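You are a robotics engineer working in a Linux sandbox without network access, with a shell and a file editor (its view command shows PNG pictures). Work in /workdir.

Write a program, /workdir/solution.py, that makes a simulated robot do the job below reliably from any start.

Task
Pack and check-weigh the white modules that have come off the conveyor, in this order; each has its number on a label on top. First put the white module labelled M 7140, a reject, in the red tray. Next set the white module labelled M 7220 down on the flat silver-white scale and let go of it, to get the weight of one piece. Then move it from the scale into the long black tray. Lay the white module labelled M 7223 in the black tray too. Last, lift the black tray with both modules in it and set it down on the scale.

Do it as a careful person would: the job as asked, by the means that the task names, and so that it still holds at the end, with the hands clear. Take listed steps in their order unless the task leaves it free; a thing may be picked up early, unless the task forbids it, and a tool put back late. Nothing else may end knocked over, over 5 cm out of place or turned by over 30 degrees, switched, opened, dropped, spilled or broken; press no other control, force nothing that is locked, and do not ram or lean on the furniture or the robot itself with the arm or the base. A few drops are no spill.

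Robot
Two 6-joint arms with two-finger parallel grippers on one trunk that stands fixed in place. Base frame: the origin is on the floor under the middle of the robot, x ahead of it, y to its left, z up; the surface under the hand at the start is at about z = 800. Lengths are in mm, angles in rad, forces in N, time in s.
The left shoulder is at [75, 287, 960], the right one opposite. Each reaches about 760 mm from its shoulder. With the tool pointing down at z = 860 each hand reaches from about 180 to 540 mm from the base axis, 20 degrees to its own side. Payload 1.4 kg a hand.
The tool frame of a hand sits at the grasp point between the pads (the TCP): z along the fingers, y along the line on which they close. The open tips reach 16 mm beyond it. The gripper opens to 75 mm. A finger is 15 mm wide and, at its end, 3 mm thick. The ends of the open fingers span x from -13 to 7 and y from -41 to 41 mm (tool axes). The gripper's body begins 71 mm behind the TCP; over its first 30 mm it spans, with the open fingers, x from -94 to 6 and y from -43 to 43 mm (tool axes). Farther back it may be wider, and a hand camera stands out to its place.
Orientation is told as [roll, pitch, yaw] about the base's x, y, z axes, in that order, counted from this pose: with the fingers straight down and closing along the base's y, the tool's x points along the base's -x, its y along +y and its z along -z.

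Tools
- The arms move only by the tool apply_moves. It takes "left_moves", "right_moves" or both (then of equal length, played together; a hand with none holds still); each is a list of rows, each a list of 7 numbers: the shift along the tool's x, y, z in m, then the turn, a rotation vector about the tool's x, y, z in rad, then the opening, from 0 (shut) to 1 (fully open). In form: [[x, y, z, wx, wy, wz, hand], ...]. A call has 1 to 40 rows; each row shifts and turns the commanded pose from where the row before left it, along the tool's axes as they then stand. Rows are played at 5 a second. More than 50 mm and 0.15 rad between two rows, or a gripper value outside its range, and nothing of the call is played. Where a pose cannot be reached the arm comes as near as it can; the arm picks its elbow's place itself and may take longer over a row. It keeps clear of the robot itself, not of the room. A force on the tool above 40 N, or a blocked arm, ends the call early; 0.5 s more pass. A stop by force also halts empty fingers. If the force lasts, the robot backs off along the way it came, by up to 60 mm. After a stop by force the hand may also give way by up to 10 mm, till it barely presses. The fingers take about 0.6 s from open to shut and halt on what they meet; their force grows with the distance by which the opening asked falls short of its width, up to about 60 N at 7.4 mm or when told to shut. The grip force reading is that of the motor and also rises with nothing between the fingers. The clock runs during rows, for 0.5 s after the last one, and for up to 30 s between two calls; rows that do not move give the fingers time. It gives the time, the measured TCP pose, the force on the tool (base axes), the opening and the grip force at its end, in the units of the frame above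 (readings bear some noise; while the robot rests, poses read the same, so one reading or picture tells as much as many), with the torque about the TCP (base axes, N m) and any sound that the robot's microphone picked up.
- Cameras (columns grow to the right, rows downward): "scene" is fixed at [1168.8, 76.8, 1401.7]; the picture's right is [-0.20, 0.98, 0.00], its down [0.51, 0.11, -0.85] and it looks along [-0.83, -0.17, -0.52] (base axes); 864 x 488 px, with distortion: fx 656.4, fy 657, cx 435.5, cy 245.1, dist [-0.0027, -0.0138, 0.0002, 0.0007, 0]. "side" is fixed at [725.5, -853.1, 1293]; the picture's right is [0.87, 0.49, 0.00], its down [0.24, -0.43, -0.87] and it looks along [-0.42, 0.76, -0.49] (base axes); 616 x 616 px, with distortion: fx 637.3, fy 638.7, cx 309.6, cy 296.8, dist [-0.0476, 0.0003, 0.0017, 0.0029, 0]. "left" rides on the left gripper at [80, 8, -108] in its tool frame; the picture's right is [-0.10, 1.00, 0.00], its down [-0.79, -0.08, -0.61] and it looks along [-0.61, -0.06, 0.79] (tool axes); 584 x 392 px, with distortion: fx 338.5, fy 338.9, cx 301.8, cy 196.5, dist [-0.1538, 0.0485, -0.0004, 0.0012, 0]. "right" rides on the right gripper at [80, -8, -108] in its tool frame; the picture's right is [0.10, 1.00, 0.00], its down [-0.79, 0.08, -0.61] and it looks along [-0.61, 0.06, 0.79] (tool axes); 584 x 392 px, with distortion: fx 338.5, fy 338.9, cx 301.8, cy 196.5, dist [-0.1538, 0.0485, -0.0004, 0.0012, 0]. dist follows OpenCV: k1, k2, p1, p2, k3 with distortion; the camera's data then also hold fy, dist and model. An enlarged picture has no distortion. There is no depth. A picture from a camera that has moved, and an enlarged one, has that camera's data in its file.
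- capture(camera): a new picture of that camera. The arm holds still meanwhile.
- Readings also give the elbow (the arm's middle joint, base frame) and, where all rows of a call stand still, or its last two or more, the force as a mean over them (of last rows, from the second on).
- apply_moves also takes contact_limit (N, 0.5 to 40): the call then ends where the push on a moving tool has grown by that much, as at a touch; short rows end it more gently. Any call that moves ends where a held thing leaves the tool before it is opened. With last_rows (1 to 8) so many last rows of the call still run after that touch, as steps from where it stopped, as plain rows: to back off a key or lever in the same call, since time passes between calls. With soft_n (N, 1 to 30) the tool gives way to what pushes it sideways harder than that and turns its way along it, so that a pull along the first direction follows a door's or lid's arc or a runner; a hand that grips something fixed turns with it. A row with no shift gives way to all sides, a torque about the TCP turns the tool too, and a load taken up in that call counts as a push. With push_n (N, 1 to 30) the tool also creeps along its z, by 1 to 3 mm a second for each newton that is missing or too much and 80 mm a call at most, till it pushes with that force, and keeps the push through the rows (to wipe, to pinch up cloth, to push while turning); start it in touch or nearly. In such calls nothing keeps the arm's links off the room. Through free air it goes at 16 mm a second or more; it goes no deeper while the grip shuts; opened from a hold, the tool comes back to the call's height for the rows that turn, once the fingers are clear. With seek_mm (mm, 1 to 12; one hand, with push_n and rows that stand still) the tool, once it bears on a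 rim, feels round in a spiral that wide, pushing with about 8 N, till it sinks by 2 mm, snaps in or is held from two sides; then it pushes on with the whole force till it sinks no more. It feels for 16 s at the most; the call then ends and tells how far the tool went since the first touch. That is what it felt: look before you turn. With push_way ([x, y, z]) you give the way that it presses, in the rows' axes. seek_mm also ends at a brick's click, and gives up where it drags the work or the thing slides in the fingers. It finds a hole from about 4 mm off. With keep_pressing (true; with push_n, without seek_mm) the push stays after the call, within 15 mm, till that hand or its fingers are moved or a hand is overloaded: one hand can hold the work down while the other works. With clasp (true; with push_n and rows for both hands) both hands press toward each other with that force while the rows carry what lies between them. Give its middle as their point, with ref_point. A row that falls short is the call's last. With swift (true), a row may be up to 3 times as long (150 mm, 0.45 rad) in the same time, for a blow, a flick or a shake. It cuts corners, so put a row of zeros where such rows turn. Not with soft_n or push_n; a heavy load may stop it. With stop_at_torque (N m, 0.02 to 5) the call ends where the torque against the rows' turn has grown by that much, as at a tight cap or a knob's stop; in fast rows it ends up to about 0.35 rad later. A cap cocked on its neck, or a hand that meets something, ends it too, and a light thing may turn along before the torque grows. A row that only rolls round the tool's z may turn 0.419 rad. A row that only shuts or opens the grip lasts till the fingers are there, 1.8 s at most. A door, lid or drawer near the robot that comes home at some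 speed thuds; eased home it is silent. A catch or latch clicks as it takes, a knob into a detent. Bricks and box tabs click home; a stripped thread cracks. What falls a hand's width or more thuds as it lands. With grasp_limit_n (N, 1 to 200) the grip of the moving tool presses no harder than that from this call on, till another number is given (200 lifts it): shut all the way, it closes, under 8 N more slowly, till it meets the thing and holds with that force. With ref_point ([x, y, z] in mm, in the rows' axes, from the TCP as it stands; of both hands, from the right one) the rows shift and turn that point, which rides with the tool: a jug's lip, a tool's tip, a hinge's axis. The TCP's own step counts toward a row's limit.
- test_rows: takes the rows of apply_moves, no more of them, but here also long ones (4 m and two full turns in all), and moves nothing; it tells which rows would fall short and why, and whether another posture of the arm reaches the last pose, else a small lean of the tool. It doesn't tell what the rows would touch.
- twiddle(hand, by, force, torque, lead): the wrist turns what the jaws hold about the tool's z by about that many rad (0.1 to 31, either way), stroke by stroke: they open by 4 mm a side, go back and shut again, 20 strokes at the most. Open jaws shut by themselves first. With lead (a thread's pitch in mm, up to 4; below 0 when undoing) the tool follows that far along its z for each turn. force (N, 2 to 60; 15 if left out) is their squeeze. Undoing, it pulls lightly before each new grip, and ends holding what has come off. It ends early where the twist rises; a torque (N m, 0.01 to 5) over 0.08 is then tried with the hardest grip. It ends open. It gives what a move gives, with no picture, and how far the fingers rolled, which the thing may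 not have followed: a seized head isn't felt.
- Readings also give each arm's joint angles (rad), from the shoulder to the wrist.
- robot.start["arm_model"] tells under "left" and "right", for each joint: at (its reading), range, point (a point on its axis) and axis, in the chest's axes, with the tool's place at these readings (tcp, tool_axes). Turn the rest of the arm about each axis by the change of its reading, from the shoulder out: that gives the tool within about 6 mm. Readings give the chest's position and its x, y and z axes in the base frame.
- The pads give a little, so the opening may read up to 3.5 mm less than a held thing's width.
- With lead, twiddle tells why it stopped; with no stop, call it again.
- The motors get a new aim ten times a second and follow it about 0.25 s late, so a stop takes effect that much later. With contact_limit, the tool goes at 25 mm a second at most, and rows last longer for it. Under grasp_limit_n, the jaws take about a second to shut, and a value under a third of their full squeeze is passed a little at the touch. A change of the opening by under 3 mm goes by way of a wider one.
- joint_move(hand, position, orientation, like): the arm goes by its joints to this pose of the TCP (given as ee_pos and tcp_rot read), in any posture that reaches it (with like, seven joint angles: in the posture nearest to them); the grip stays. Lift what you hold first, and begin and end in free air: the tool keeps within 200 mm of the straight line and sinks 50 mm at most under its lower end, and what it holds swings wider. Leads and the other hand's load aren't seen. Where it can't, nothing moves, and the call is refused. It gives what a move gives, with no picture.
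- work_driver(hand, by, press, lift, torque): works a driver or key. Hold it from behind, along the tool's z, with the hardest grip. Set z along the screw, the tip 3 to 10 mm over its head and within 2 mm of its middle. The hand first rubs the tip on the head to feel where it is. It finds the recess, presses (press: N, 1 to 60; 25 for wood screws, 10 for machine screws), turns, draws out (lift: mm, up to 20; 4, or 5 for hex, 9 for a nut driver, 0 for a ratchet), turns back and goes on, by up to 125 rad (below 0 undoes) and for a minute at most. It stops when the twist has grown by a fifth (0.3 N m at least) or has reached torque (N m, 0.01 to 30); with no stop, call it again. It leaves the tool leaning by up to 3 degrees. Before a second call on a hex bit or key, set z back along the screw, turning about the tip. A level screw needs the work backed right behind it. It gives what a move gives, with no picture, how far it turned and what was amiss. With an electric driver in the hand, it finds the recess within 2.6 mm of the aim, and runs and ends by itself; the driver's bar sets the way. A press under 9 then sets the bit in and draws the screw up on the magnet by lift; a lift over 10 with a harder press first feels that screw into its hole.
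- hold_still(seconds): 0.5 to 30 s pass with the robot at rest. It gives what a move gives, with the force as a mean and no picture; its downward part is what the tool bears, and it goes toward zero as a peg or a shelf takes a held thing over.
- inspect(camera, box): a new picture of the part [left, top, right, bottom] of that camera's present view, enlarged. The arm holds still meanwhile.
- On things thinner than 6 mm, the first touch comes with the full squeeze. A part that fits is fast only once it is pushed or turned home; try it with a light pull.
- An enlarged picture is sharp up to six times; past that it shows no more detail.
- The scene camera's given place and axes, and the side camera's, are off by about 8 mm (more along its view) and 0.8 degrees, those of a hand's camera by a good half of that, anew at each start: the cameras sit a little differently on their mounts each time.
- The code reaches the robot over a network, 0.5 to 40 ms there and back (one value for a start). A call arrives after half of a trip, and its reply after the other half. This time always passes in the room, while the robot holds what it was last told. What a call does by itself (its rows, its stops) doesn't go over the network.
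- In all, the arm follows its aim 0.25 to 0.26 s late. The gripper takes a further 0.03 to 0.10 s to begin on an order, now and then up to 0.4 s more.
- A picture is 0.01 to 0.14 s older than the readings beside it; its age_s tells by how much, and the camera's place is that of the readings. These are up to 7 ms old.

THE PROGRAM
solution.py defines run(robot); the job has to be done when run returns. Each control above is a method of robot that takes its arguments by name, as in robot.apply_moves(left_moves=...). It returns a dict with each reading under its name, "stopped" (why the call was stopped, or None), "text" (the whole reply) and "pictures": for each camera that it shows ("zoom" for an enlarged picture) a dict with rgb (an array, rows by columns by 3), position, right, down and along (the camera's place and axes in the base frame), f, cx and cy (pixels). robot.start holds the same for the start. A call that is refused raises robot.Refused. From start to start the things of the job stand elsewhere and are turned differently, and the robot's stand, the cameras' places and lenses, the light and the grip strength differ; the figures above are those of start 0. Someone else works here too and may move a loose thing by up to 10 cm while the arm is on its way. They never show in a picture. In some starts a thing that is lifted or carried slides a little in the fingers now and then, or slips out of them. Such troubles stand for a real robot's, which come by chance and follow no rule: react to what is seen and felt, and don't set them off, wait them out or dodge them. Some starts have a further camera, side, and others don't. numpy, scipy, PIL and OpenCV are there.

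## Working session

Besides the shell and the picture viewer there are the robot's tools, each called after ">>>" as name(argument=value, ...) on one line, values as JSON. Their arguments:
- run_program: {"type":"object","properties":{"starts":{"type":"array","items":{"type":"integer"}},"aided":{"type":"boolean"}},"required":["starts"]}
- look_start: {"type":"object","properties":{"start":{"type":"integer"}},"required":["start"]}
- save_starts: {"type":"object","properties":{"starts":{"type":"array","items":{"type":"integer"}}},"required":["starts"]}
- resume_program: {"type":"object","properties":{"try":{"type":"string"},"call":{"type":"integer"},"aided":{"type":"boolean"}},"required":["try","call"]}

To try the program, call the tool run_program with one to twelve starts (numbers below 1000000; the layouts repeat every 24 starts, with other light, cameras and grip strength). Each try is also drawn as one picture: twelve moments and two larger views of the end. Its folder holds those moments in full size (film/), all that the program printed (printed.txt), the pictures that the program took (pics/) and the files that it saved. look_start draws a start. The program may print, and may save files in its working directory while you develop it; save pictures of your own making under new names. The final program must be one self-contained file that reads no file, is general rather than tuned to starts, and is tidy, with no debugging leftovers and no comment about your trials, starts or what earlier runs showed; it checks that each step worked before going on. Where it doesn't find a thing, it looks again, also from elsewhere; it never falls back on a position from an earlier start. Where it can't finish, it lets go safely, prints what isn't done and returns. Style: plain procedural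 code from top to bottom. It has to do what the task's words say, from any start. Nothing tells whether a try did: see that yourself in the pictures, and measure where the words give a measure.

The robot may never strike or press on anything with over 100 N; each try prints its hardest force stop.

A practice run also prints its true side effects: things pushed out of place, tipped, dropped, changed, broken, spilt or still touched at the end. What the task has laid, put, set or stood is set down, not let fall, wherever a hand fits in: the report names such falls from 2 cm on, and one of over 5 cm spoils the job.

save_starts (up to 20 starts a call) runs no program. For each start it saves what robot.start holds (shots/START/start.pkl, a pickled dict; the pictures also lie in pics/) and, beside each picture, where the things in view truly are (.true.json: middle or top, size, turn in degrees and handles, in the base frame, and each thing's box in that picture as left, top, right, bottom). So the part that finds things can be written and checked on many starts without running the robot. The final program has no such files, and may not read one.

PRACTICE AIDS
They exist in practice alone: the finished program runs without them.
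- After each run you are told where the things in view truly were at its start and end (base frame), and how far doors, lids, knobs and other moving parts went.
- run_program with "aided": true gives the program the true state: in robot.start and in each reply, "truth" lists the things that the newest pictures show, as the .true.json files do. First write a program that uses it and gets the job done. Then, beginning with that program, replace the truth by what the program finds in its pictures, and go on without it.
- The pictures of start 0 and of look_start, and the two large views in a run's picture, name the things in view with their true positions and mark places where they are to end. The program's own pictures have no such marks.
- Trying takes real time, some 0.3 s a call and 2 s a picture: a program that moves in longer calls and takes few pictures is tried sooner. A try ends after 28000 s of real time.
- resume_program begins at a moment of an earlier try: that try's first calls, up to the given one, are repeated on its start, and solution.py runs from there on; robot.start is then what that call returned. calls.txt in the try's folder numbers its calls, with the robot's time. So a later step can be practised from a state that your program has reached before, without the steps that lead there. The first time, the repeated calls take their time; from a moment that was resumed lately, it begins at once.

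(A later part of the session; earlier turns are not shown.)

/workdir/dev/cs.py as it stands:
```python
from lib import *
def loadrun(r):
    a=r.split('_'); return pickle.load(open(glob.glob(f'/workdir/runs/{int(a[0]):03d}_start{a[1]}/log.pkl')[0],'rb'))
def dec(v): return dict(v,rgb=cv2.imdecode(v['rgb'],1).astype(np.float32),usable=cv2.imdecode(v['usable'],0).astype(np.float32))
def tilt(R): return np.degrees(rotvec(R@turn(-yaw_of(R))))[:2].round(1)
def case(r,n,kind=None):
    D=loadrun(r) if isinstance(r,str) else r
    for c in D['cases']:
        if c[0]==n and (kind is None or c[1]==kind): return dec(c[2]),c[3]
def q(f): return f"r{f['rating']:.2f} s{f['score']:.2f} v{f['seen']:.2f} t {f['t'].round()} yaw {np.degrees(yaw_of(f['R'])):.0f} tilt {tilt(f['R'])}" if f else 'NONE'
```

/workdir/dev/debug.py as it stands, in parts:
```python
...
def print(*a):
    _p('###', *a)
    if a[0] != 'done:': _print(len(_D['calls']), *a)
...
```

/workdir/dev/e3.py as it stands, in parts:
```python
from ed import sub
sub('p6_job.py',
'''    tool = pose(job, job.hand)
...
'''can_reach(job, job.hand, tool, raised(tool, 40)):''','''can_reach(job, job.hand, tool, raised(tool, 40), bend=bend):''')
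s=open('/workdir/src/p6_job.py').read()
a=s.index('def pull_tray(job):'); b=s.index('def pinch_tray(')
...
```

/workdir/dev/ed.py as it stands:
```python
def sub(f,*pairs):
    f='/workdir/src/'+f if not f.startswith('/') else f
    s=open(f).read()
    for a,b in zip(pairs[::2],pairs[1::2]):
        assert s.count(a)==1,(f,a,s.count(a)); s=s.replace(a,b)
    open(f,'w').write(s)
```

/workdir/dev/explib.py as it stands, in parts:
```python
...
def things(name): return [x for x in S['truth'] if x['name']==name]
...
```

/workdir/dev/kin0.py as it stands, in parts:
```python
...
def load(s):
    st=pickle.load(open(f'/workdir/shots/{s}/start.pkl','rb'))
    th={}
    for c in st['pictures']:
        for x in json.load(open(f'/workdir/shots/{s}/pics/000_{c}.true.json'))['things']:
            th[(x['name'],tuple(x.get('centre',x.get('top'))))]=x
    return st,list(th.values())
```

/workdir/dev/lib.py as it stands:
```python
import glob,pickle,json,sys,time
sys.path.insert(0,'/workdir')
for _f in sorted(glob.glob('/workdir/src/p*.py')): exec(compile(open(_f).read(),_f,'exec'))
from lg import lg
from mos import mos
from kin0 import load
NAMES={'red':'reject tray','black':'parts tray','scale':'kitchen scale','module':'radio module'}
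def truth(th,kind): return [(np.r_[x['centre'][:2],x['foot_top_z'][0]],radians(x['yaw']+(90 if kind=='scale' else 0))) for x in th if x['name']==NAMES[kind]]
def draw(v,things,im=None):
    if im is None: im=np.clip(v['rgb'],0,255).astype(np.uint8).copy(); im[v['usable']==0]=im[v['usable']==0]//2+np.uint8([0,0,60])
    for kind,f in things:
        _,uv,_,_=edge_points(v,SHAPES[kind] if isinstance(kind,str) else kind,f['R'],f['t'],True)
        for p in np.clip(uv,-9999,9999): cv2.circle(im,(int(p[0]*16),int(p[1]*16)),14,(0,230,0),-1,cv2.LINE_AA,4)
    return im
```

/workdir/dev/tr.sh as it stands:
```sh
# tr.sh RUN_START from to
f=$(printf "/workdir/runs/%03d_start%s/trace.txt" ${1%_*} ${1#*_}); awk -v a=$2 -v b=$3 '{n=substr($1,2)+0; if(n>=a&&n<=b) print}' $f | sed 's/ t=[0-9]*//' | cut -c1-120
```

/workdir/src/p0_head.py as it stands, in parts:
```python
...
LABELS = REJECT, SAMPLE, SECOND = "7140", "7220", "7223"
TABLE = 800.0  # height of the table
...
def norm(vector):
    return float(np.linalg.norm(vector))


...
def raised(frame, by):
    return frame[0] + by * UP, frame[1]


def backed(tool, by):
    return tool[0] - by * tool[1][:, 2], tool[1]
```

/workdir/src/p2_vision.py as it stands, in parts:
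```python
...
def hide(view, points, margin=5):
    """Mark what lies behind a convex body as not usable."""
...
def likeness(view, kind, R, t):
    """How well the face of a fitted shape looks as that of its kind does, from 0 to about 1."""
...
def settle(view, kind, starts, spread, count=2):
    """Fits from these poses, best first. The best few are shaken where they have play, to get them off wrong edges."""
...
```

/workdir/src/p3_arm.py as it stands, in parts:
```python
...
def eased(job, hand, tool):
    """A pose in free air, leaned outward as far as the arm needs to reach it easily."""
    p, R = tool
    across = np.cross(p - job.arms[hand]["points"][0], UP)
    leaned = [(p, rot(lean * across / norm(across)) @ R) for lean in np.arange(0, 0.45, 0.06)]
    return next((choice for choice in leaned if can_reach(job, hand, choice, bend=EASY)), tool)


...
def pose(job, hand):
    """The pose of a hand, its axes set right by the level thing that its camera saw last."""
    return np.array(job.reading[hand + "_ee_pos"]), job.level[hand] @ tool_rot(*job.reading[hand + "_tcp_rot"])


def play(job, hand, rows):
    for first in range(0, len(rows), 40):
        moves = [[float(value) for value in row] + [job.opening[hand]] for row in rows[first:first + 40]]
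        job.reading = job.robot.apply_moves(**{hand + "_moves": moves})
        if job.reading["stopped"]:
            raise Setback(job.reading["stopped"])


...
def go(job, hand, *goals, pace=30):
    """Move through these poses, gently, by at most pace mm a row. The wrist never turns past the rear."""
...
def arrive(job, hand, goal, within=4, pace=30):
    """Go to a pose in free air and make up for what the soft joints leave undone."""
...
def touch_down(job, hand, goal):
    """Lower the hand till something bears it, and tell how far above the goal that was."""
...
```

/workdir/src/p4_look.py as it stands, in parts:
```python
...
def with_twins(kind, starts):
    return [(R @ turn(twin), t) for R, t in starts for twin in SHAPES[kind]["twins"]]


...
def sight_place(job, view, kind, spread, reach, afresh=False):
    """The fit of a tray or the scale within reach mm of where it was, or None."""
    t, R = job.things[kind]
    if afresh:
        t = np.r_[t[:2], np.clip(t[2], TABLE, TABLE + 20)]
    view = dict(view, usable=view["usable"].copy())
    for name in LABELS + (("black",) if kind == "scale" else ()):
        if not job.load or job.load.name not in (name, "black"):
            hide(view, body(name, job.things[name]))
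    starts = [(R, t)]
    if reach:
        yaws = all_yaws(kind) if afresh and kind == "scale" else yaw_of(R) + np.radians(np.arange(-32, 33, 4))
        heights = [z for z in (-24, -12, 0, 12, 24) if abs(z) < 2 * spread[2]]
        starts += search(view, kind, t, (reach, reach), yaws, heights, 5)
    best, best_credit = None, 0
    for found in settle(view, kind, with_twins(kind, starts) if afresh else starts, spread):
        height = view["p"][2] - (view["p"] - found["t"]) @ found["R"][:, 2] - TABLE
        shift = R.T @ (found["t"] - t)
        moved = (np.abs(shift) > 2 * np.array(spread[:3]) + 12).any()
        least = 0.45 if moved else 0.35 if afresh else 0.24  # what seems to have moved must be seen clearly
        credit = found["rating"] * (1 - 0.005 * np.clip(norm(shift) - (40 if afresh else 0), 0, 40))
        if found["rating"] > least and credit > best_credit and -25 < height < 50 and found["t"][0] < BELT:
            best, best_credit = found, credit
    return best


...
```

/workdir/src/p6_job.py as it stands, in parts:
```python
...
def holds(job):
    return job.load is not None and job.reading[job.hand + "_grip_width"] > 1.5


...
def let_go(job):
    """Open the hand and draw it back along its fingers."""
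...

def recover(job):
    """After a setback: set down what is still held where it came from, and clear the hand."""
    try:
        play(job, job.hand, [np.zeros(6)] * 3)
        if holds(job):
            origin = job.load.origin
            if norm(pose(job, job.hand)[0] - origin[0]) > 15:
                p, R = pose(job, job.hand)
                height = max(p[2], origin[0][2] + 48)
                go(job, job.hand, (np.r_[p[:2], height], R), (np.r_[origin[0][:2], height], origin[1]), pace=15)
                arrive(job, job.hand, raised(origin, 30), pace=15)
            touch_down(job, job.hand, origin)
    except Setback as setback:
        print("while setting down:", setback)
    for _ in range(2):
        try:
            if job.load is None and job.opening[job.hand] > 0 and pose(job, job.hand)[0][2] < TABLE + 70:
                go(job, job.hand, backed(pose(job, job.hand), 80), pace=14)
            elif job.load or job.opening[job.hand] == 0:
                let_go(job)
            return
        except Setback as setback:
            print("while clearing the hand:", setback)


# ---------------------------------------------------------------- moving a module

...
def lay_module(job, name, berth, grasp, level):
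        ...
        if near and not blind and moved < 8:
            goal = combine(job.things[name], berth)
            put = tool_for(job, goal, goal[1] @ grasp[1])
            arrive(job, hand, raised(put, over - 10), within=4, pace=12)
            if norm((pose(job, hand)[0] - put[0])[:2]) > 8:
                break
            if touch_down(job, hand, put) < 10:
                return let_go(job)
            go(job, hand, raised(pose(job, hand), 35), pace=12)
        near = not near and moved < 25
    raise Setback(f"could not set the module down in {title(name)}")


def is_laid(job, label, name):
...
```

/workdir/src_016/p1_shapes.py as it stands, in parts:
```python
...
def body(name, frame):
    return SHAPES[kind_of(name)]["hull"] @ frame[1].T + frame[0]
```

```bash
cd /workdir/dev && sh tr.sh 16_26 222 275; cat cm.py cl.py
```

```text
[225] place black r0.58 s0.70 v0.71 tilt [-0.4, 0.8] shift [-4, -1, 0]
[225]    -> black [592, -54, 823] 91 
[225] PICK 7220 left lean 35 [0, 0, 22]
[228] module 7220 r0.73 s0.75 v0.92 tilt [0.9, 12.0]
[228]    -> 7220 [569, 50, 836] -180 
[231] module 7220 r0.75 s0.75 v1.00 tilt [1.2, 11.5]
[231]    -> 7220 [572, 49, 833] -179 
[234] hold 7220 61.4 tool in thing [-5.1, 0.6, 27.1]
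[238] seat [4.3, 3.2, 34.5] lean 50.7 w 61.4 z 901.2
[241] seat [12.6, 1.8, 42.9] lean 59.5 w 61.4 z 909.0
[241] place black r0.40 s0.59 v0.43 tilt [-0.3, -0.3] shift [5, 1, 5]
[241]    -> black [597, -53, 828] 90 
[245] seat [19.3, 0.4, 46.9] lean 76.9 w 61.4 z 930.0
[245] place black NONE shift None
[248] seat [19.3, -0.2, 47.5] lean 76.9 w 61.4 z 951.5
[248] place black r0.38 s0.62 v0.21 tilt [0.0, -0.3] shift [6, 2, -3]
[248]    -> black [603, -51, 825] 90 
[253] seat [19.9, 0.0, 47.4] lean 77.0 w 61.4 z 952.3
[253] place black NONE shift None
[257] seat [18.1, -0.3, 46.8] lean 67.8 w 61.4 z 954.2
[257] place black r0.37 s0.62 v0.21 tilt [-0.0, -0.3] shift [2, -1, 1]
[257]    -> black [606, -52, 826] 88 
[259] ### setback: stopped in row 2 (left hand): the arm was blocked; the commanded pose is now the measured one
[260] ### while setting down: stopped in row 3 (left hand): the force on the tool passed its limit at 40 N (the readings
[260]    -> 7220 [593, 31, 818] 179 
[265] place black r0.58 s0.64 v0.81 tilt [0.7, -1.0] shift [-8, -4, -3]
[265]    -> black [596, -57, 822] 90 
[265] PICK 7220 left lean 30 [0, 0, 22]
[269] module 7220 r0.70 s0.70 v1.00 tilt [0.7, 0.5]
[269]    -> 7220 [606, 36, 826] 170 
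[272] module 7220 r0.74 s0.76 v0.92 tilt [-0.2, 0.3]
[272]    -> 7220 [606, 38, 828] 170 
[275] module 7220 r0.76 s0.76 v1.00 tilt [-0.2, -0.8]
[275]    -> 7220 [610, 37, 825] 170 
from lib import *
def log(s):
    a=s.split('_'); return pickle.load(open(glob.glob(f'/workdir/runs/{int(a[0]):03d}_start{a[1]}/log.pkl')[0],'rb'))
def commands(D):
    st=D['start']; cmd={h:(np.array(st[h+'_ee_pos']),tool_rot(*st[h+'_tcp_rot'])) for h in HANDS}; out=[]
    for i,(n,k,r) in enumerate(D['calls']):
        for h in HANDS:
            if h+'_moves' in k:
                p,R=cmd[h]
                for row in k[h+'_moves']: p=p+R@np.array(row[:3])*1000; R=R@rot(row[3:6])
                cmd[h]=p,R
                if r['stopped']: cmd[h]=(np.array(r[h+'_ee_pos']),tool_rot(*r[h+'_tcp_rot']))
                out.append((i+1,h,cmd[h],r,k))
    return out
if __name__=='__main__':
    D=log(sys.argv[1]); arms={h:arm_model(D['start'],h) for h in HANDS}
    for a in arms.values(): a['limits'][2,0]=0.25; a['limits'][3]=[-1.54,1.54]
    for i,h,c,r,k in commands(D):
        if int(sys.argv[2])<=i<=int(sys.argv[3]):
            m=(np.array(r[h+'_ee_pos']),tool_rot(*r[h+'_tcp_rot'])); q=joint_angles(arms[h],c); qm=joint_angles(arms[h],m)
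            print(i,h[0],'cmd',c[0].round(),'meas-cmd',(m[0]-c[0]).round(),rotvec(m[1]@c[1].T).round(2),'qc',q is not None and q.round(2)[1:4],'dq',q is not None and qm is not None and (qm-q).round(3))
import pickle,glob,sys,numpy as np
a=sys.argv[1].split('_'); D=pickle.load(open(glob.glob(f'/workdir/runs/{int(a[0]):03d}_start{a[1]}/log.pkl')[0],'rb'))
for i in range(int(sys.argv[2]),int(sys.argv[3])+1):
    n,k,r=D['calls'][i-1]
    for h in('left','right'):
        if h+'_moves' in k:
            print(i,h[0],len(k[h+'_moves']),'p',np.round(r[h+'_ee_pos']).astype(int),'rot',np.round(r[h+'_tcp_rot'],2),'q',np.delete(r[h+'_joint angles'],2).round(2),'F',np.round(r[h+'_contact_force']).astype(int),'M',np.round(r[h+'_moment'],1),'w',round(r[h+'_grip_width']),'STOP' if r['stopped'] else '')
```

```bash
cd /workdir/dev && cat > n1.py <<'EOF'
from cs import *
rng=np.random.default_rng(0)
rows=[]
for d in sorted(glob.glob('/workdir/runs/016_*/log.pkl')):
    D=pickle.load(open(d,'rb')); o=d.split('/')[-2][1:].replace('start','')
    for n,fn,v,args in D['cases']:
        if fn!='place': continue
        kind,job,a,r=args
        if a[1]!=0: continue
        v=dec(v); t,R=job.things[kind]
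        for name in LABELS+(('black',) if kind=='scale' else ()):
            if not job.load or job.load.name not in (name,'black'): hide(v,body(name,job.things[name]))
        f=settle(v,kind,[(R,t)],a[0])[0]; g=settle(v,kind,[(R,t)],3.5*np.array(a[0]))[0]
        bad=[]
        for k in range(3):
            w=rng.uniform(0,2*pi); s=rng.uniform(30,90); t2=t+[s*cos(w),s*sin(w),0]
            bad.append(settle(v,kind,[(R,t2)],a[0],0)[0]['rating'])
        print(o,n,kind[0],'L' if job.load else 'E',f"old {r['rating'] if r else 0:.2f} new r{f['rating']:.2f} v{f['seen']:.2f} l{likeness(v,kind,f['R'],f['t']):.2f} d{norm(f['t']-t):.0f} | r{g['rating']:.2f} d{(g['t']-t).round().astype(int).tolist()} | false",np.round(bad,2).tolist(),flush=True)
EOF
time python3 n1.py > n1.txt; wc -l n1.txt; awk '{r=substr($8,2)+0; g=substr($13,2)+0; if (r<0.36 || g>r+0.05) print}' n1.txt | cut -c1-130; python3 - <<'EOF'
import re,numpy as np
for k in 'rbs':
    b=[x for l in open('n1.txt') if l.split()[2]==k for x in eval(l.split('false')[1])]
    print(k,len(b),np.percentile(b,[50,75,90,97]))
EOF
```

```text
92 n1.txt
16_25 157 b L old 0.35 new r0.35 v0.20 l0.96 d2 | r0.38 d[2, 0, 1] | false [0.02, 0.07, 0.01]
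16_26 75 s L old 0.30 new r0.30 v0.23 l0.77 d0 | r0.40 d[0, 1, -1] | false [0.12, 0.06, 0.04]
16_26 114 b L old 0.00 new r0.24 v0.29 l1.04 d1 | r0.53 d[13, -2, 7] | false [0.01, 0.01, 0.06]
16_26 126 b L old 0.00 new r0.12 v0.33 l0.83 d2 | r0.48 d[14, -5, 5] | false [0.01, 0.3, 0.28]
16_26 138 b L old 0.00 new r0.16 v0.32 l0.93 d1 | r0.52 d[13, -2, 6] | false [0.09, 0.01, 0.01]
16_26 147 b L old 0.00 new r0.11 v0.36 l0.85 d1 | r0.49 d[12, -4, 3] | false [0.0, 0.02, 0.09]
16_26 245 b L old 0.00 new r0.14 v0.18 l0.86 d2 | r0.33 d[2, 5, 3] | false [0.02, 0.12, 0.01]
16_26 253 b L old 0.00 new r0.06 v0.19 l0.84 d1 | r0.36 d[8, 1, 5] | false [0.0, 0.0, 0.0]
16_26 291 b L old 0.25 new r0.25 v0.29 l1.02 d2 | r0.49 d[5, -1, 4] | false [0.03, 0.07, 0.01]
16_26 329 b L old 0.32 new r0.32 v0.26 l0.98 d2 | r0.42 d[-1, 0, 3] | false [0.0, 0.2, 0.01]
16_28 32 r L old 0.36 new r0.34 v0.46 l1.00 d2 | r0.46 d[3, 2, 0] | false [0.02, 0.0, 0.01]
16_29 151 b L old 0.43 new r0.42 v0.49 l0.95 d5 | r0.49 d[8, 2, 1] | false [0.05, 0.09, 0.04]
16_34 172 b L old 0.00 new r0.22 v0.21 l0.92 d2 | r0.26 d[-1, -4, 0] | false [0.05, 0.03, 0.15]
16_34 180 b L old 0.00 new r0.21 v0.21 l0.93 d1 | r0.25 d[0, -2, 0] | false [0.02, 0.03, 0.16]
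16_34 188 b L old 0.00 new r0.20 v0.21 l0.92 d1 | r0.27 d[0, -1, 0] | false [0.13, 0.03, 0.0]
16_34 196 b L old 0.00 new r0.18 v0.17 l0.85 d1 | r0.20 d[-3, -3, -1] | false [0.01, 0.08, 0.03]
16_34 241 b L old 0.00 new r0.16 v0.15 l0.86 d2 | r0.25 d[-3, -6, 2] | false [0.18, 0.06, 0.0]
16_34 248 b L old 0.00 new r0.13 v0.08 l0.97 d2 | r0.18 d[-1, -2, 1] | false [0.16, 0.0, 0.0]
16_34 305 b L old 0.00 new r0.15 v0.17 l0.84 d1 | r0.19 d[-2, -3, 0] | false [0.0, 0.02, 0.12]
16_34 313 b L old 0.00 new r0.14 v0.18 l0.80 d1 | r0.18 d[-2, -3, 0] | false [0.02, 0.01, 0.03]
16_34 321 b L old 0.00 new r0.18 v0.18 l0.88 d1 | r0.20 d[-1, -1, 0] | false [0.03, 0.03, 0.01]
16_34 329 b L old 0.00 new r0.18 v0.18 l0.88 d1 | r0.21 d[-1, -1, 0] | false [0.05, 0.0, 0.03]
16_34 368 b L old 0.00 new r0.18 v0.18 l0.82 d1 | r0.21 d[-2, -3, 0] | false [0.01, 0.06, 0.01]
16_34 376 b L old 0.00 new r0.19 v0.18 l0.89 d1 | r0.23 d[-3, -3, 0] | false [0.05, 0.03, 0.09]
16_34 384 b L old 0.00 new r0.17 v0.18 l0.90 d1 | r0.23 d[-3, -3, 0] | false [0.02, 0.03, 0.01]
16_34 392 b L old 0.00 new r0.19 v0.18 l0.90 d1 | r0.24 d[-3, -3, -1] | false [0.14, 0.05, 0.0]
16_34 430 b L old 0.00 new r0.18 v0.17 l0.90 d1 | r0.24 d[-2, -3, 0] | false [0.0, 0.16, 0.07]
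16_34 438 b L old 0.00 new r0.17 v0.17 l0.88 d0 | r0.22 d[-3, -3, -1] | false [0.03, 0.12, 0.0]
16_34 446 b L old 0.00 new r0.18 v0.18 l0.89 d1 | r0.21 d[-3, -4, 0] | false [0.01, 0.14, 0.06]
16_34 454 b L old 0.00 new r0.23 v0.17 l0.88 d1 | r0.21 d[-3, -3, -1] | false [0.12, 0.15, 0.1]
16_34 525 b E old 0.00 new r0.23 v0.38 l0.79 d2 | r0.23 d[1, -1, -1] | false [0.0, 0.07, 0.03]
16_34 539 b E old 0.00 new r0.21 v0.38 l0.81 d2 | r0.22 d[1, -1, -1] | false [0.06, 0.13, 0.09]
16_34 553 b E old 0.00 new r0.23 v0.38 l0.82 d2 | r0.23 d[1, -1, -1] | false [0.1, 0.01, 0.03]
16_34 571 b E old 0.00 new r0.23 v0.38 l0.81 d2 | r0.23 d[1, -1, -1] | false [0.01, 0.18, 0.0]
16_34 585 b E old 0.00 new r0.22 v0.38 l0.80 d2 | r0.22 d[1, -1, -1] | false [0.03, 0.07, 0.09]
16_34 600 b E old 0.00 new r0.24 v0.38 l0.80 d3 | r0.24 d[2, -2, -2] | false [0.2, 0.01, 0.0]
16_34 616 b E old 0.00 new r0.20 v0.38 l0.80 d2 | r0.21 d[1, -1, -1] | false [0.09, 0.0, 0.2]
16_37 116 b L old 0.53 new r0.26 v0.37 l1.06 d2 | r0.53 d[0, 6, 3] | false [0.13, 0.15, 0.17]
16_38 36 r L old 0.34 new r0.34 v0.38 l1.00 d3 | r0.64 d[3, -3, -6] | false [0.0, 0.25, 0.0]
16_45 153 b L old 0.29 new r0.27 v0.17 l1.09 d3 | r0.51 d[3, 4, 2] | false [0.06, 0.01, 0.0]
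16_46 35 r L old 0.53 new r0.54 v0.38 l1.00 d1 | r0.62 d[0, 0, -1] | false [0.04, 0.49, 0.02]
16_46 113 b L old 0.49 new r0.49 v0.29 l1.13 d4 | r0.56 d[2, 1, 3] | false [0.26, 0.07, 0.0]
16_46 151 b L old 0.00 new r0.00 v0.19 l0.86 d0 | r0.42 d[1, -5, 10] | false [0.14, 0.0, 0.0]
16_46 187 b L old 0.31 new r0.31 v0.22 l1.00 d6 | r0.49 d[3, -4, 7] | false [0.08, 0.0, 0.15]
r 36 [0.    0.02  0.305 0.489]
b 204 [0.03   0.09   0.16   0.3364]
s 36 [0.07  0.08  0.095 0.119]
real	0m36.620s
user	0m36.165s
sys	0m0.446s
```

```bash
cd /workdir/dev && cat > e4.py <<'EOF'
from ed import sub
sub('p4_look.py',
'''    best, best_credit = None, 0
    for found in settle(view, kind, with_twins(kind, starts) if afresh else starts, spread):
''','''    fits = settle(view, kind, with_twins(kind, starts) if afresh else starts, spread)
    if not reach:
        fits += settle(view, kind, starts, 3.5 * np.array(spread))
    best, best_credit = None, 0
    for found in fits:
''',
'''        least = 0.45 if moved else 0.35 if afresh else 0.24  # what seems to have moved must be seen clearly
        credit = found["rating"] * (1 - 0.005 * np.clip(norm(shift) - (40 if afresh else 0), 0, 40))
''','''        least = 0.45 if moved else 0.35 if afresh else 0.24 if reach else 0.17  # a move must be seen clearly
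        doubt = (0.005 if reach else 0.02) * np.clip(norm(shift) - (40 if afresh else 0), 0, 40)
        credit = found["rating"] * (1 - doubt)
''')
sub('p6_job.py',
'''            go(job, hand, raised(pose(job, hand), 35), pace=12)
        near = not near and moved < 25
''','''            go(job, hand, raised(pose(job, hand), 35), pace=12)
            near = False
        else:
            near = not near if blind else moved < 25
''')
s=open('/workdir/src/p6_job.py').read()
a=s.index('def recover(job):'); b=s.index('# ---------------------------------------------------------------- moving a module')
s=s[:a]+'''def put_back(job):
    """Set the load down where it was taken."""
    origin, (p, R) = job.load.origin, pose(job, job.hand)
    if norm(p - origin[0]) > 15:
        height = max(p[2], origin[0][2] + 48)
        go(job, job.hand, (np.r_[p[:2], height], R), (np.r_[origin[0][:2], height], origin[1]), pace=15)
        arrive(job, job.hand, raised(origin, 30), pace=15)
    touch_down(job, job.hand, origin)


def recover(job):
    """After a setback: set down what is still held, where it came from or else where it is, and clear the hand."""
    hand = job.hand
    for failures in range(9):
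        try:
            p, R = here = pose(job, hand)
            if failures and p[2] > TABLE + (40 if holds(job) else 70):
                go(job, hand, eased(job, hand, (p + [-20, 0, 10], R)), pace=10)  # frees a jammed arm
            play(job, hand, [np.zeros(6)] * 3)
            if holds(job) and failures < 4:
                put_back(job)
            elif holds(job) and failures < 8:
                touch_down(job, hand, (np.r_[p[:2], min(p[2], TABLE + 60)], R))
            if job.load or job.opening[hand] == 0:
                let_go(job)
            elif p[2] < TABLE + 70:
                go(job, hand, backed(here, 80), pace=14)
            return
        except (Setback, job.robot.Refused) as setback:
            print("while clearing the hand:", setback)


'''+s[b:]
open('/workdir/src/p6_job.py','w').write(s)
EOF
python3 e4.py && cd /workdir && sh mk.sh && cd dev && cat t8.py | head -30 && timeout 500 python3 t8.py
```

```text
from lib import *
def bend(job,h,*T):
    Q=[joint_angles(job.arms[h],t) for t in T]
    return min(-1 if q is None else q[2]-3*max(0,q[3]-1.22) for q in Q)
def jobs(S=range(24)):
  for s in S:
    st,th=load(s)
    job=SimpleNamespace(arms={h:arm_model(st,h) for h in HANDS},things={},packed={},level={h:np.eye(3) for h in HANDS},mounts={h:(None,np.array([80.,0,-108])) for h in HANDS})
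    ms=sorted(truth(th,'module'),key=lambda a:a[0][1])
    for n,m in zip((REJECT,SECOND,SAMPLE),ms): job.things[n]=(m[0],turn(m[1]))
    for k in('red','black','scale'):
        t=truth(th,k); job.things[k]=(t[0][0],turn(t[0][1])) if t else (np.array([600,-250 if s==3 else -150,800.]),turn(0))
    job.front=min(body(name, job.things[name])[:, 0].min() for name in job.things) + 15
    o=f"{s:2d}"; t0=time.time()
    for lab,d in((REJECT,'red'),(SAMPLE,'scale'),(SAMPLE,'black'),(SECOND,'black')):
        p=plan_move(job,job.things[lab],job.things[d],berths(job,lab,d))
        put=combine(combine(job.things[d],p[2]),p[1])
        o+=f" | {p[0][0]} {np.degrees(tilt_of(p[1][1]@DOWN)):2.0f} {abs(p[1][0][0]):2.0f} b{bend(job,p[0],put,raised(put,50)):.2f}"
        job.things[lab]=combine(job.things[d],p[2])
        if d=='black': job.packed[lab]=p[2]
    yield s,job,o+f' {time.time()-t0:.1f}s'
if __name__=='__main__':
    for s,job,o in jobs(): print(o)
 0 | r  0  0 b1.40 | l  0  0 b1.29 | l 30 16 b0.94 | r 25 16 b0.97 0.5s
 1 | r 15  0 b0.96 | l  5  0 b0.98 | l 35 30 b0.89 | r 25 16 b0.99 0.9s
 2 | r 15  0 b0.87 | l  5  0 b1.06 | l 40  0 b0.90 | r 30 16 b0.91 0.8s
 3 | r 25  0 b0.93 | l 15  0 b1.00 | l 35 30 b0.89 | r 40 16 b0.93 1.3s
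 4 | r 25 16 b0.88 | l 20  0 b1.00 | l 30 16 b0.98 | l 40 16 b0.92 1.0s
 5 | r 10  0 b0.99 | l 10  0 b1.00 | l 45 30 b0.80 | r 40 30 b0.88 2.4s
 6 | r  5  0 b0.98 | l  5  0 b0.97 | l 40 16 b0.91 | r 25  0 b0.95 0.9s
 7 | r 10  0 b0.98 | l  0  0 b1.20 | l 20  0 b1.04 | l 35 16 b0.86 0.8s
 8 | r 10  0 b0.87 | l  5  0 b1.06 | l 35 30 b0.85 | l 40 30 b0.97 1.4s
 9 | r 15  0 b0.91 | l  5  0 b1.05 | l 35 30 b0.91 | r 30 16 b0.86 0.8s
10 | r  0  0 b1.25 | l  0  0 b1.08 | l 35 16 b1.00 | l 45 30 b0.87 3.1s
11 | r  5  0 b0.97 | l  0  0 b1.10 | l 25  0 b1.07 | r 25 16 b0.92 0.4s
12 | r 20  0 b1.03 | l  5  0 b1.03 | l 25  0 b0.88 | r 35 16 b0.85 0.6s
13 | r  0  0 b1.26 | l  5  0 b1.02 | l 45 30 b0.73 | r 30 16 b0.87 2.1s
14 | r 10  0 b1.07 | l 15  0 b0.92 | l 35  0 b0.88 | r 45 30 b0.83 2.0s
15 | r  5  0 b1.03 | l  0  0 b1.25 | l 35 16 b0.96 | r 10  0 b0.95 0.5s
16 | r 20  0 b1.04 | l  5  0 b1.05 | l 40 30 b0.97 | r 25  0 b0.86 1.0s
17 | r  0  0 b1.11 | l  0  0 b1.30 | l 30 16 b0.98 | r 30  0 b0.87 0.5s
18 | r 20  0 b0.91 | l  5  0 b0.87 | l 25  0 b1.01 | l 35 16 b0.96 0.7s
19 | r 20  0 b1.06 | l 15  0 b1.22 | l 45 30 b0.90 | r 20  0 b0.87 1.5s
20 | r 15  0 b0.92 | l  5  0 b1.02 | l 40  0 b0.91 | r 25  0 b0.88 0.7s
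21 | r 25  0 b0.89 | l 20  0 b1.04 | l 35 16 b1.01 | l 45 30 b0.97 1.4s
22 | r 15  0 b1.05 | l  0  0 b1.27 | l 15  0 b0.92 | r 25 16 b0.93 0.4s
23 | r 15  0 b0.93 | l  5  0 b1.04 | l 35 30 b0.89 | r 25  0 b0.87 0.8s
```

>>> run_program(starts=[26,34,51,53,56,61,62,69])

```text
start 26: the program ran to its end; ended at 403 s after 245 calls; force stops 0; side effects: none; picture: runs/018_start26/film.png
truly, at the start (base frame, mm): radio module middle [420.0, -273.0, 815.0], turned -5.0 degrees; red reject tray top [564.0, -292.0, 804.0], turned -90.0 degrees; radio module middle [384.0, 103.0, 815.0], turned 90.0 degrees; kitchen scale pan top [498.0, 300.0, 818.0], turned -90.0 degrees; black parts tray top [603.0, -31.0, 804.0], turned 91.0 degrees; radio module middle [447.0, -32.0, 815.0], turned -102.0 degrees; parts tray middle [603.0, -31.0, 811.0], turned 91.0 degrees; kitchen scale tare button middle [394.0, 245.0, 819.0], slid to -0.0 (shut 0.0, open 2.0); kitchen scale middle [480.0, 300.0, 809.0], turned -90.0 degrees; reject tray middle [564.0, -292.0, 812.0], turned -90.0 degrees
truly, at the end (base frame, mm): radio module middle [562.0, -293.0, 819.0], turned 0.0 degrees; red reject tray top [564.0, -292.0, 804.0], turned -90.0 degrees; radio module middle [491.0, 378.0, 837.0], turned -176.0 degrees; kitchen scale pan top [498.0, 300.0, 818.0], turned -90.0 degrees; black parts tray top [504.0, 301.0, 822.0], turned 94.0 degrees; radio module middle [503.0, 231.0, 837.0], turned -176.0 degrees; parts tray middle [504.0, 301.0, 829.0], turned 94.0 degrees; kitchen scale tare button middle [394.0, 245.0, 819.0], slid to -0.0 (shut 0.0, open 2.0); kitchen scale middle [480.0, 300.0, 809.0], turned -90.0 degrees; reject tray middle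 [564.0, -292.0, 812.0], turned -90.0 degrees
truly, parts that move: kitchen scale tare button slides from 0 (shut) to 2 (open) mm: -0 at the start, -0 to -0 on the way, -0 at the end; firmware button slides from 0 (shut) to 4 (open) mm: -0 at the start, -0 to -0 on the way, -0 at the end; test button slides from 0 (shut) to 4 (open) mm: -0 at the start, -0 to -0 on the way, -0 at the end; lid a lever turns from -25 (shut) to 25 (open) degrees: 25 at the start, 25 to 25 on the way, 25 at the end; belt start button slides from 0 (shut) to 4 (open) mm: -0 at the start, -0 to -0 on the way, -0 at the end; main switch turns from 0 (shut) to 90 (open) degrees: 90 at the start, 90 to 90 on the way, 90 at the end; belt speed dial turns from 0 (shut) to 180 (open) degrees: 90 at the start, 90 to 90 on the way, 90 at the end; emergency stop button slides from 0 (shut) to 8 (open) mm: 0 at the start, 0 to 0 on the way, 0 at the end
154 setback: module M 7223 was not where it had been
245 END t 402.9 cpu 54

start 34: the program ran to its end; ended at 383 s after 243 calls; force stops 0; side effects: none; picture: runs/018_start34/film.png
truly, at the start (base frame, mm): radio module middle [399.0, -170.0, 815.0], turned 0.0 degrees; red reject tray top [462.0, -314.0, 804.0], turned -112.0 degrees; radio module middle [383.0, 150.0, 815.0], turned 107.0 degrees; kitchen scale pan top [467.0, 330.0, 818.0], turned -90.0 degrees; black parts tray top [616.0, 31.0, 804.0], turned 39.0 degrees; radio module middle [414.0, 5.0, 815.0], turned 92.0 degrees; parts tray middle [616.0, 31.0, 811.0], turned 39.0 degrees; kitchen scale tare button middle [363.0, 275.0, 819.0], slid to -0.0 (shut 0.0, open 2.0); kitchen scale middle [449.0, 330.0, 809.0], turned -90.0 degrees; reject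 tray middle [462.0, -314.0, 812.0], turned -112.0 degrees; belt direction switch middle [678.0, 300.0, 886.0], turned to -25.0 degrees (shut -25.0, open 25.0)
truly, at the end (base frame, mm): radio module middle [460.0, -314.0, 819.0], turned -22.0 degrees; red reject tray top [462.0, -314.0, 804.0], turned -112.0 degrees; radio module middle [473.0, 257.0, 837.0], turned -179.0 degrees; kitchen scale pan top [467.0, 330.0, 818.0], turned -90.0 degrees; black parts tray top [482.0, 334.0, 822.0], turned 90.0 degrees; radio module middle [476.0, 389.0, 837.0], turned -176.0 degrees; parts tray middle [482.0, 334.0, 829.0], turned 90.0 degrees; kitchen scale tare button middle [363.0, 275.0, 819.0], slid to -0.0 (shut 0.0, open 2.0); kitchen scale middle [449.0, 330.0, 809.0], turned -90.0 degrees; reject tray middle [462.0, -314.0, 812.0], turned -112.0 degrees; belt direction switch middle [678.0, 300.0, 886.0], turned to -25.0 degrees (shut -25.0, open 25.0)
truly, parts that move: kitchen scale tare button slides from 0 (shut) to 2 (open) mm: -0 at the start, -0 to -0 on the way, -0 at the end; belt direction switch turns from -25 (shut) to 25 (open) degrees: -25 at the start, -25 to -25 on the way, -25 at the end; firmware button slides from 0 (shut) to 4 (open) mm: -0 at the start, -0 to -0 on the way, -0 at the end; test button slides from 0 (shut) to 4 (open) mm: -0 at the start, -0 to -0 on the way, -0 at the end; belt stop button slides from 0 (shut) to 4 (open) mm: -0 at the start, -0 to -0 on the way, -0 at the end; belt start button slides from 0 (shut) to 4 (open) mm: -0 at the start, -0 to -0 on the way, -0 at the end; main switch turns from 0 (shut) to 90 (open) degrees: 90 at the start, 90 to 90 on the way, 90 at the end; shuttle switch turns from -25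 (shut) to 25 (open) degrees: -25 at the start, -25 to -25 on the way, -25 at the end
243 END t 382.6 cpu 54

start 51: the program ran to its end; ended at 389 s after 226 calls; force stops 0; side effects: none; picture: runs/018_start51/film.png
truly, at the start (base frame, mm): radio module middle [441.0, -256.0, 815.0], turned -109.0 degrees; red reject tray top [608.0, -273.0, 804.0], turned -94.0 degrees; radio module middle [488.0, 122.0, 815.0], turned 16.0 degrees; kitchen scale pan top [548.0, 305.0, 818.0], turned -90.0 degrees; black parts tray top [630.0, 5.0, 804.0], turned -90.0 degrees; radio module middle [494.0, -76.0, 815.0], turned -16.0 degrees; parts tray middle [630.0, 5.0, 811.0], turned -90.0 degrees; kitchen scale tare button middle [444.0, 250.0, 819.0], slid to -0.0 (shut 0.0, open 2.0); kitchen scale middle [530.0, 305.0, 809.0], turned -90.0 degrees; reject tray middle [608.0, -273.0, 812.0], turned -94.0 degrees
truly, at the end (base frame, mm): radio module middle [607.0, -275.0, 819.0], turned 176.0 degrees; red reject tray top [608.0, -273.0, 804.0], turned -94.0 degrees; radio module middle [652.0, 80.0, 819.0], turned -3.0 degrees; kitchen scale pan top [548.0, 305.0, 818.0], turned -90.0 degrees; black parts tray top [638.0, 4.0, 804.0], turned -91.0 degrees; radio module middle [636.0, -72.0, 819.0], turned -2.0 degrees; parts tray middle [638.0, 4.0, 811.0], turned -91.0 degrees; kitchen scale tare button middle [444.0, 250.0, 819.0], slid to -0.0 (shut 0.0, open 2.0); kitchen scale middle [530.0, 305.0, 809.0], turned -90.0 degrees; reject tray middle [608.0, -273.0, 812.0], turned -94.0 degrees
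truly, parts that move: kitchen scale tare button slides from 0 (shut) to 2 (open) mm: -0 at the start, -0 to -0 on the way, -0 at the end; firmware button slides from 0 (shut) to 4 (open) mm: -0 at the start, -0 to -0 on the way, -0 at the end; test button slides from 0 (shut) to 4 (open) mm: -0 at the start, -0 to -0 on the way, -0 at the end; belt direction switch turns from -25 (shut) to 25 (open) degrees: -25 at the start, -25 to -25 on the way, -25 at the end; belt stop button slides from 0 (shut) to 4 (open) mm: -0 at the start, -0 to -0 on the way, -0 at the end; belt start button slides from 0 (shut) to 4 (open) mm: -0 at the start, -0 to -0 on the way, -0 at the end; shuttle switch turns from -25 (shut) to 25 (open) degrees: -25 at the start, -25 to -25 on the way, -25 at the end; main switch turns from 0 (shut) to 90 (open) degrees: 90 at the start, 90 to 90 on the way, 90 at the end
181 setback: no hand reaches the rim of the black tray
188 setback: no hand reaches the rim of the black tray
195 setback: no hand reaches the rim of the black tray
202 setback: no hand reaches the rim of the black tray
209 setback: no hand reaches the rim of the black tray
216 setback: no hand reaches the rim of the black tray
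223 setback: no hand reaches the rim of the black tray
226 NOT done: set the black tray on the scale
226 END t 389.0 cpu 66

start 53: the program ran to its end; ended at 424 s after 252 calls; force stops 0; side effects: none; picture: runs/018_start53/film.png
truly, at the start (base frame, mm): radio module middle [440.0, -209.0, 815.0], turned -80.0 degrees; red reject tray top [527.0, -367.0, 804.0], turned 16.0 degrees; radio module middle [432.0, 112.0, 815.0], turned 109.0 degrees; kitchen scale pan top [525.0, 280.0, 818.0], turned -90.0 degrees; black parts tray top [643.0, -25.0, 804.0], turned -69.0 degrees; radio module middle [435.0, -18.0, 815.0], turned -100.0 degrees; parts tray middle [643.0, -25.0, 811.0], turned -69.0 degrees; kitchen scale tare button middle [421.0, 225.0, 819.0], slid to -0.0 (shut 0.0, open 2.0); kitchen scale middle [507.0, 280.0, 809.0], turned -90.0 degrees; reject tray middle [527.0, -367.0, 812.0], turned 16.0 degrees
truly, at the end (base frame, mm): radio module middle [525.0, -370.0, 819.0], turned -165.0 degrees; red reject tray top [527.0, -367.0, 804.0], turned 16.0 degrees; radio module middle [533.0, 350.0, 837.0], turned -180.0 degrees; kitchen scale pan top [525.0, 280.0, 818.0], turned -90.0 degrees; black parts tray top [538.0, 275.0, 822.0], turned -90.0 degrees; radio module middle [535.0, 192.0, 837.0], turned 178.0 degrees; parts tray middle [538.0, 275.0, 829.0], turned -90.0 degrees; kitchen scale tare button middle [421.0, 225.0, 819.0], slid to -0.0 (shut 0.0, open 2.0); kitchen scale middle [507.0, 280.0, 809.0], turned -90.0 degrees; reject tray middle [527.0, -367.0, 812.0], turned 16.0 degrees
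truly, parts that move: kitchen scale tare button slides from 0 (shut) to 2 (open) mm: -0 at the start, -0 to -0 on the way, -0 at the end; firmware button slides from 0 (shut) to 4 (open) mm: -0 at the start, -0 to -0 on the way, -0 at the end; belt direction switch turns from -25 (shut) to 25 (open) degrees: -25 at the start, -25 to -25 on the way, -25 at the end; belt stop button slides from 0 (shut) to 4 (open) mm: -0 at the start, -0 to -0 on the way, -0 at the end; belt start button slides from 0 (shut) to 4 (open) mm: -0 at the start, -0 to -0 on the way, -0 at the end; main switch turns from 0 (shut) to 90 (open) degrees: 90 at the start, 90 to 90 on the way, 90 at the end; shuttle switch turns from -25 (shut) to 25 (open) degrees: -25 at the start, -25 to -25 on the way, -25 at the end; reset button slides from 0 (shut) to 4 (open) mm: -0 at the start, -0 to -0 on the way, -0 at the end
252 END t 424.0 cpu 49

start 56: the program ran to its end; ended at 377 s after 252 calls; force stops 0; side effects: none; picture: runs/018_start56/film.png
truly, at the start (base frame, mm): radio module middle [426.0, -179.0, 815.0], turned -29.0 degrees; red reject tray top [538.0, -378.0, 804.0], turned 125.0 degrees; radio module middle [399.0, 118.0, 815.0], turned 177.0 degrees; kitchen scale pan top [498.0, 281.0, 818.0], turned -90.0 degrees; black parts tray top [619.0, 22.0, 804.0], turned -113.0 degrees; radio module middle [413.0, -50.0, 815.0], turned -40.0 degrees; parts tray middle [619.0, 22.0, 811.0], turned -113.0 degrees; kitchen scale tare button middle [394.0, 226.0, 819.0], slid to -0.0 (shut 0.0, open 2.0); kitchen scale middle [480.0, 281.0, 809.0], turned -90.0 degrees; reject tray middle [538.0, -378.0, 812.0], turned 125.0 degrees; belt direction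 switch middle [678.0, 300.0, 886.0], turned to -25.0 degrees (shut -25.0, open 25.0)
truly, at the end (base frame, mm): radio module middle [536.0, -374.0, 819.0], turned -54.0 degrees; red reject tray top [538.0, -378.0, 804.0], turned 125.0 degrees; radio module middle [506.0, 361.0, 837.0], turned -179.0 degrees; kitchen scale pan top [498.0, 281.0, 818.0], turned -90.0 degrees; black parts tray top [508.0, 285.0, 822.0], turned -89.0 degrees; radio module middle [508.0, 209.0, 837.0], turned 0.0 degrees; parts tray middle [508.0, 285.0, 829.0], turned -89.0 degrees; kitchen scale tare button middle [394.0, 226.0, 819.0], slid to -0.0 (shut 0.0, open 2.0); kitchen scale middle [480.0, 281.0, 809.0], turned -90.0 degrees; reject tray middle [538.0, -378.0, 812.0], turned 125.0 degrees; belt direction switch middle [678.0, 300.0, 886.0], turned to -25.0 degrees (shut -25.0, open 25.0)
truly, parts that move: kitchen scale tare button slides from 0 (shut) to 2 (open) mm: -0 at the start, -0 to -0 on the way, -0 at the end; belt direction switch turns from -25 (shut) to 25 (open) degrees: -25 at the start, -25 to -25 on the way, -25 at the end; firmware button slides from 0 (shut) to 4 (open) mm: -0 at the start, -0 to -0 on the way, -0 at the end; test button slides from 0 (shut) to 4 (open) mm: -0 at the start, -0 to -0 on the way, -0 at the end; lid a lever turns from -25 (shut) to 25 (open) degrees: 25 at the start, 25 to 25 on the way, 25 at the end; belt stop button slides from 0 (shut) to 4 (open) mm: -0 at the start, -0 to -0 on the way, -0 at the end; belt start button slides from 0 (shut) to 4 (open) mm: -0 at the start, -0 to -0 on the way, -0 at the end; shuttle switch turns from -25 (shut) to 25 (open) degrees: -25 at the start, -25 to -25 on the way, -25 at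 the end
252 END t 377.3 cpu 48

start 61: the program ran to its end; ended at 424 s after 266 calls; force stops 0; side effects: none; picture: runs/018_start61/film.png
truly, at the start (base frame, mm): radio module middle [418.0, -253.0, 815.0], turned 163.0 degrees; red reject tray top [453.0, -412.0, 804.0], turned -156.0 degrees; radio module middle [428.0, 42.0, 815.0], turned 156.0 degrees; kitchen scale pan top [498.0, 230.0, 818.0], turned -90.0 degrees; black parts tray top [634.0, -90.0, 804.0], turned 81.0 degrees; radio module middle [456.0, -115.0, 815.0], turned 95.0 degrees; parts tray middle [634.0, -90.0, 811.0], turned 81.0 degrees; kitchen scale tare button middle [394.0, 175.0, 819.0], slid to -0.0 (shut 0.0, open 2.0); kitchen scale middle [480.0, 230.0, 809.0], turned -90.0 degrees; reject tray middle [453.0, -412.0, 812.0], turned -156.0 degrees
truly, at the end (base frame, mm): radio module middle [451.0, -412.0, 819.0], turned -156.0 degrees; red reject tray top [453.0, -412.0, 804.0], turned -156.0 degrees; radio module middle [514.0, 306.0, 837.0], turned 178.0 degrees; kitchen scale pan top [498.0, 230.0, 818.0], turned -90.0 degrees; black parts tray top [512.0, 229.0, 822.0], turned 89.0 degrees; radio module middle [511.0, 153.0, 837.0], turned -1.0 degrees; parts tray middle [512.0, 229.0, 829.0], turned 89.0 degrees; reject tray middle [453.0, -412.0, 812.0], turned -156.0 degrees; kitchen scale tare button middle [394.0, 175.0, 819.0], slid to -0.0 (shut 0.0, open 2.0); kitchen scale middle [480.0, 230.0, 809.0], turned -90.0 degrees
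truly, parts that move: kitchen scale tare button slides from 0 (shut) to 2 (open) mm: -0 at the start, -0 to -0 on the way, -0 at the end; firmware button slides from 0 (shut) to 4 (open) mm: -0 at the start, -0 to -0 on the way, -0 at the end; belt direction switch turns from -25 (shut) to 25 (open) degrees: -25 at the start, -25 to -25 on the way, -25 at the end; belt stop button slides from 0 (shut) to 4 (open) mm: -0 at the start, -0 to -0 on the way, -0 at the end; belt start button slides from 0 (shut) to 4 (open) mm: -0 at the start, -0 to -0 on the way, -0 at the end; shuttle switch turns from -25 (shut) to 25 (open) degrees: -25 at the start, -25 to -25 on the way, -25 at the end; main switch turns from 0 (shut) to 90 (open) degrees: 90 at the start, 90 to 90 on the way, 90 at the end; reset button slides from 0 (shut) to 4 (open) mm: -0 at the start, -0 to -0 on the way, -0 at the end
266 END t 424.0 cpu 48

start 62: the program ran to its end; ended at 400 s after 234 calls; force stops 0; side effects: none; picture: runs/018_start62/film.png
truly, at the start (base frame, mm): radio module middle [476.0, -76.0, 815.0], turned -75.0 degrees; red reject tray top [524.0, -294.0, 804.0], turned -128.0 degrees; radio module middle [505.0, 209.0, 815.0], turned 95.0 degrees; kitchen scale pan top [548.0, 379.0, 818.0], turned -90.0 degrees; black parts tray top [630.0, 79.0, 804.0], turned -90.0 degrees; radio module middle [483.0, 63.0, 815.0], turned -121.0 degrees; parts tray middle [630.0, 79.0, 811.0], turned -90.0 degrees; kitchen scale tare button middle [444.0, 324.0, 819.0], slid to -0.0 (shut 0.0, open 2.0); reject tray middle [524.0, -294.0, 812.0], turned -128.0 degrees; kitchen scale middle [530.0, 379.0, 809.0], turned -90.0 degrees
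truly, at the end (base frame, mm): radio module middle [522.0, -291.0, 819.0], turned 141.0 degrees; red reject tray top [524.0, -294.0, 804.0], turned -128.0 degrees; radio module middle [550.0, 450.0, 837.0], turned -180.0 degrees; kitchen scale pan top [548.0, 379.0, 818.0], turned -90.0 degrees; black parts tray top [555.0, 375.0, 822.0], turned -91.0 degrees; radio module middle [545.0, 297.0, 837.0], turned -179.0 degrees; parts tray middle [555.0, 375.0, 829.0], turned -91.0 degrees; kitchen scale tare button middle [444.0, 324.0, 819.0], slid to -0.0 (shut 0.0, open 2.0); kitchen scale middle [530.0, 379.0, 809.0], turned -90.0 degrees; reject tray middle [524.0, -294.0, 812.0], turned -128.0 degrees
truly, parts that move: kitchen scale tare button slides from 0 (shut) to 2 (open) mm: -0 at the start, -0 to -0 on the way, -0 at the end; firmware button slides from 0 (shut) to 4 (open) mm: -0 at the start, -0 to -0 on the way, -0 at the end; belt direction switch turns from -25 (shut) to 25 (open) degrees: -25 at the start, -25 to -25 on the way, -25 at the end; belt stop button slides from 0 (shut) to 4 (open) mm: -0 at the start, -0 to -0 on the way, -0 at the end; belt start button slides from 0 (shut) to 4 (open) mm: -0 at the start, -0 to -0 on the way, -0 at the end; main switch turns from 0 (shut) to 90 (open) degrees: 90 at the start, 90 to 90 on the way, 90 at the end; shuttle switch turns from -25 (shut) to 25 (open) degrees: -25 at the start, -25 to -25 on the way, -25 at the end; belt speed dial turns from 0 (shut) to 180 (open) degrees: 90 at the start, 90 to 90 on the way, 90 at the end
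234 END t 399.5 cpu 48

start 69: the program ran to its end; ended at 479 s after 294 calls; force stops 1, the hardest at 40 N; side effects: none; picture: runs/018_start69/film.png
truly, at the start (base frame, mm): radio module middle [484.0, -90.0, 815.0], turned -96.0 degrees; red reject tray top [593.0, -180.0, 804.0], turned 96.0 degrees; radio module middle [464.0, 206.0, 815.0], turned 105.0 degrees; kitchen scale pan top [548.0, 427.0, 818.0], turned -90.0 degrees; black parts tray top [651.0, 140.0, 804.0], turned 93.0 degrees; radio module middle [501.0, 69.0, 815.0], turned -81.0 degrees; parts tray middle [651.0, 140.0, 811.0], turned 93.0 degrees; kitchen scale tare button middle [444.0, 372.0, 819.0], slid to -0.0 (shut 0.0, open 2.0); kitchen scale middle [530.0, 427.0, 809.0], turned -90.0 degrees; reject tray middle [593.0, -180.0, 812.0], turned 96.0 degrees
truly, at the end (base frame, mm): radio module middle [589.0, -179.0, 819.0], turned -172.0 degrees; red reject tray top [592.0, -176.0, 804.0], turned 99.0 degrees; radio module middle [553.0, 507.0, 837.0], turned -180.0 degrees; kitchen scale pan top [548.0, 427.0, 818.0], turned -90.0 degrees; black parts tray top [556.0, 431.0, 822.0], turned 90.0 degrees; radio module middle [557.0, 350.0, 837.0], turned 1.0 degrees; parts tray middle [556.0, 431.0, 829.0], turned 90.0 degrees; kitchen scale tare button middle [444.0, 372.0, 819.0], slid to -0.0 (shut 0.0, open 2.0); kitchen scale middle [530.0, 427.0, 809.0], turned -90.0 degrees; reject tray middle [592.0, -176.0, 812.0], turned 99.0 degrees
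truly, parts that move: kitchen scale tare button slides from 0 (shut) to 2 (open) mm: -0 at the start, -0 to -0 on the way, -0 at the end; firmware button slides from 0 (shut) to 4 (open) mm: -0 at the start, -0 to -0 on the way, -0 at the end; belt direction switch turns from -25 (shut) to 25 (open) degrees: -25 at the start, -25 to -25 on the way, -25 at the end; belt stop button slides from 0 (shut) to 4 (open) mm: -0 at the start, -0 to -0 on the way, -0 at the end; belt start button slides from 0 (shut) to 4 (open) mm: -0 at the start, -0 to -0 on the way, -0 at the end; main switch turns from 0 (shut) to 90 (open) degrees: 90 at the start, 90 to 90 on the way, 90 at the end; shuttle switch turns from -25 (shut) to 25 (open) degrees: -25 at the start, -25 to -25 on the way, -25 at the end; reset button slides from 0 (shut) to 4 (open) mm: -0 at the start, -0 to -0 on the way, -0 at the end
22 setback: the fingers did not get round module M 7140
42 setback: the fingers did not get round module M 7140
146 setback: stopped in row 14 (left hand): the held thing left the tool; the commanded pose is now the measured one
236 setback: stopped in row 6 (left hand): the force on the tool passed its limit at 40 N (the readings are from after the stop); the commanded pose is now the measured one
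294 END t 478.6 cpu 57
```

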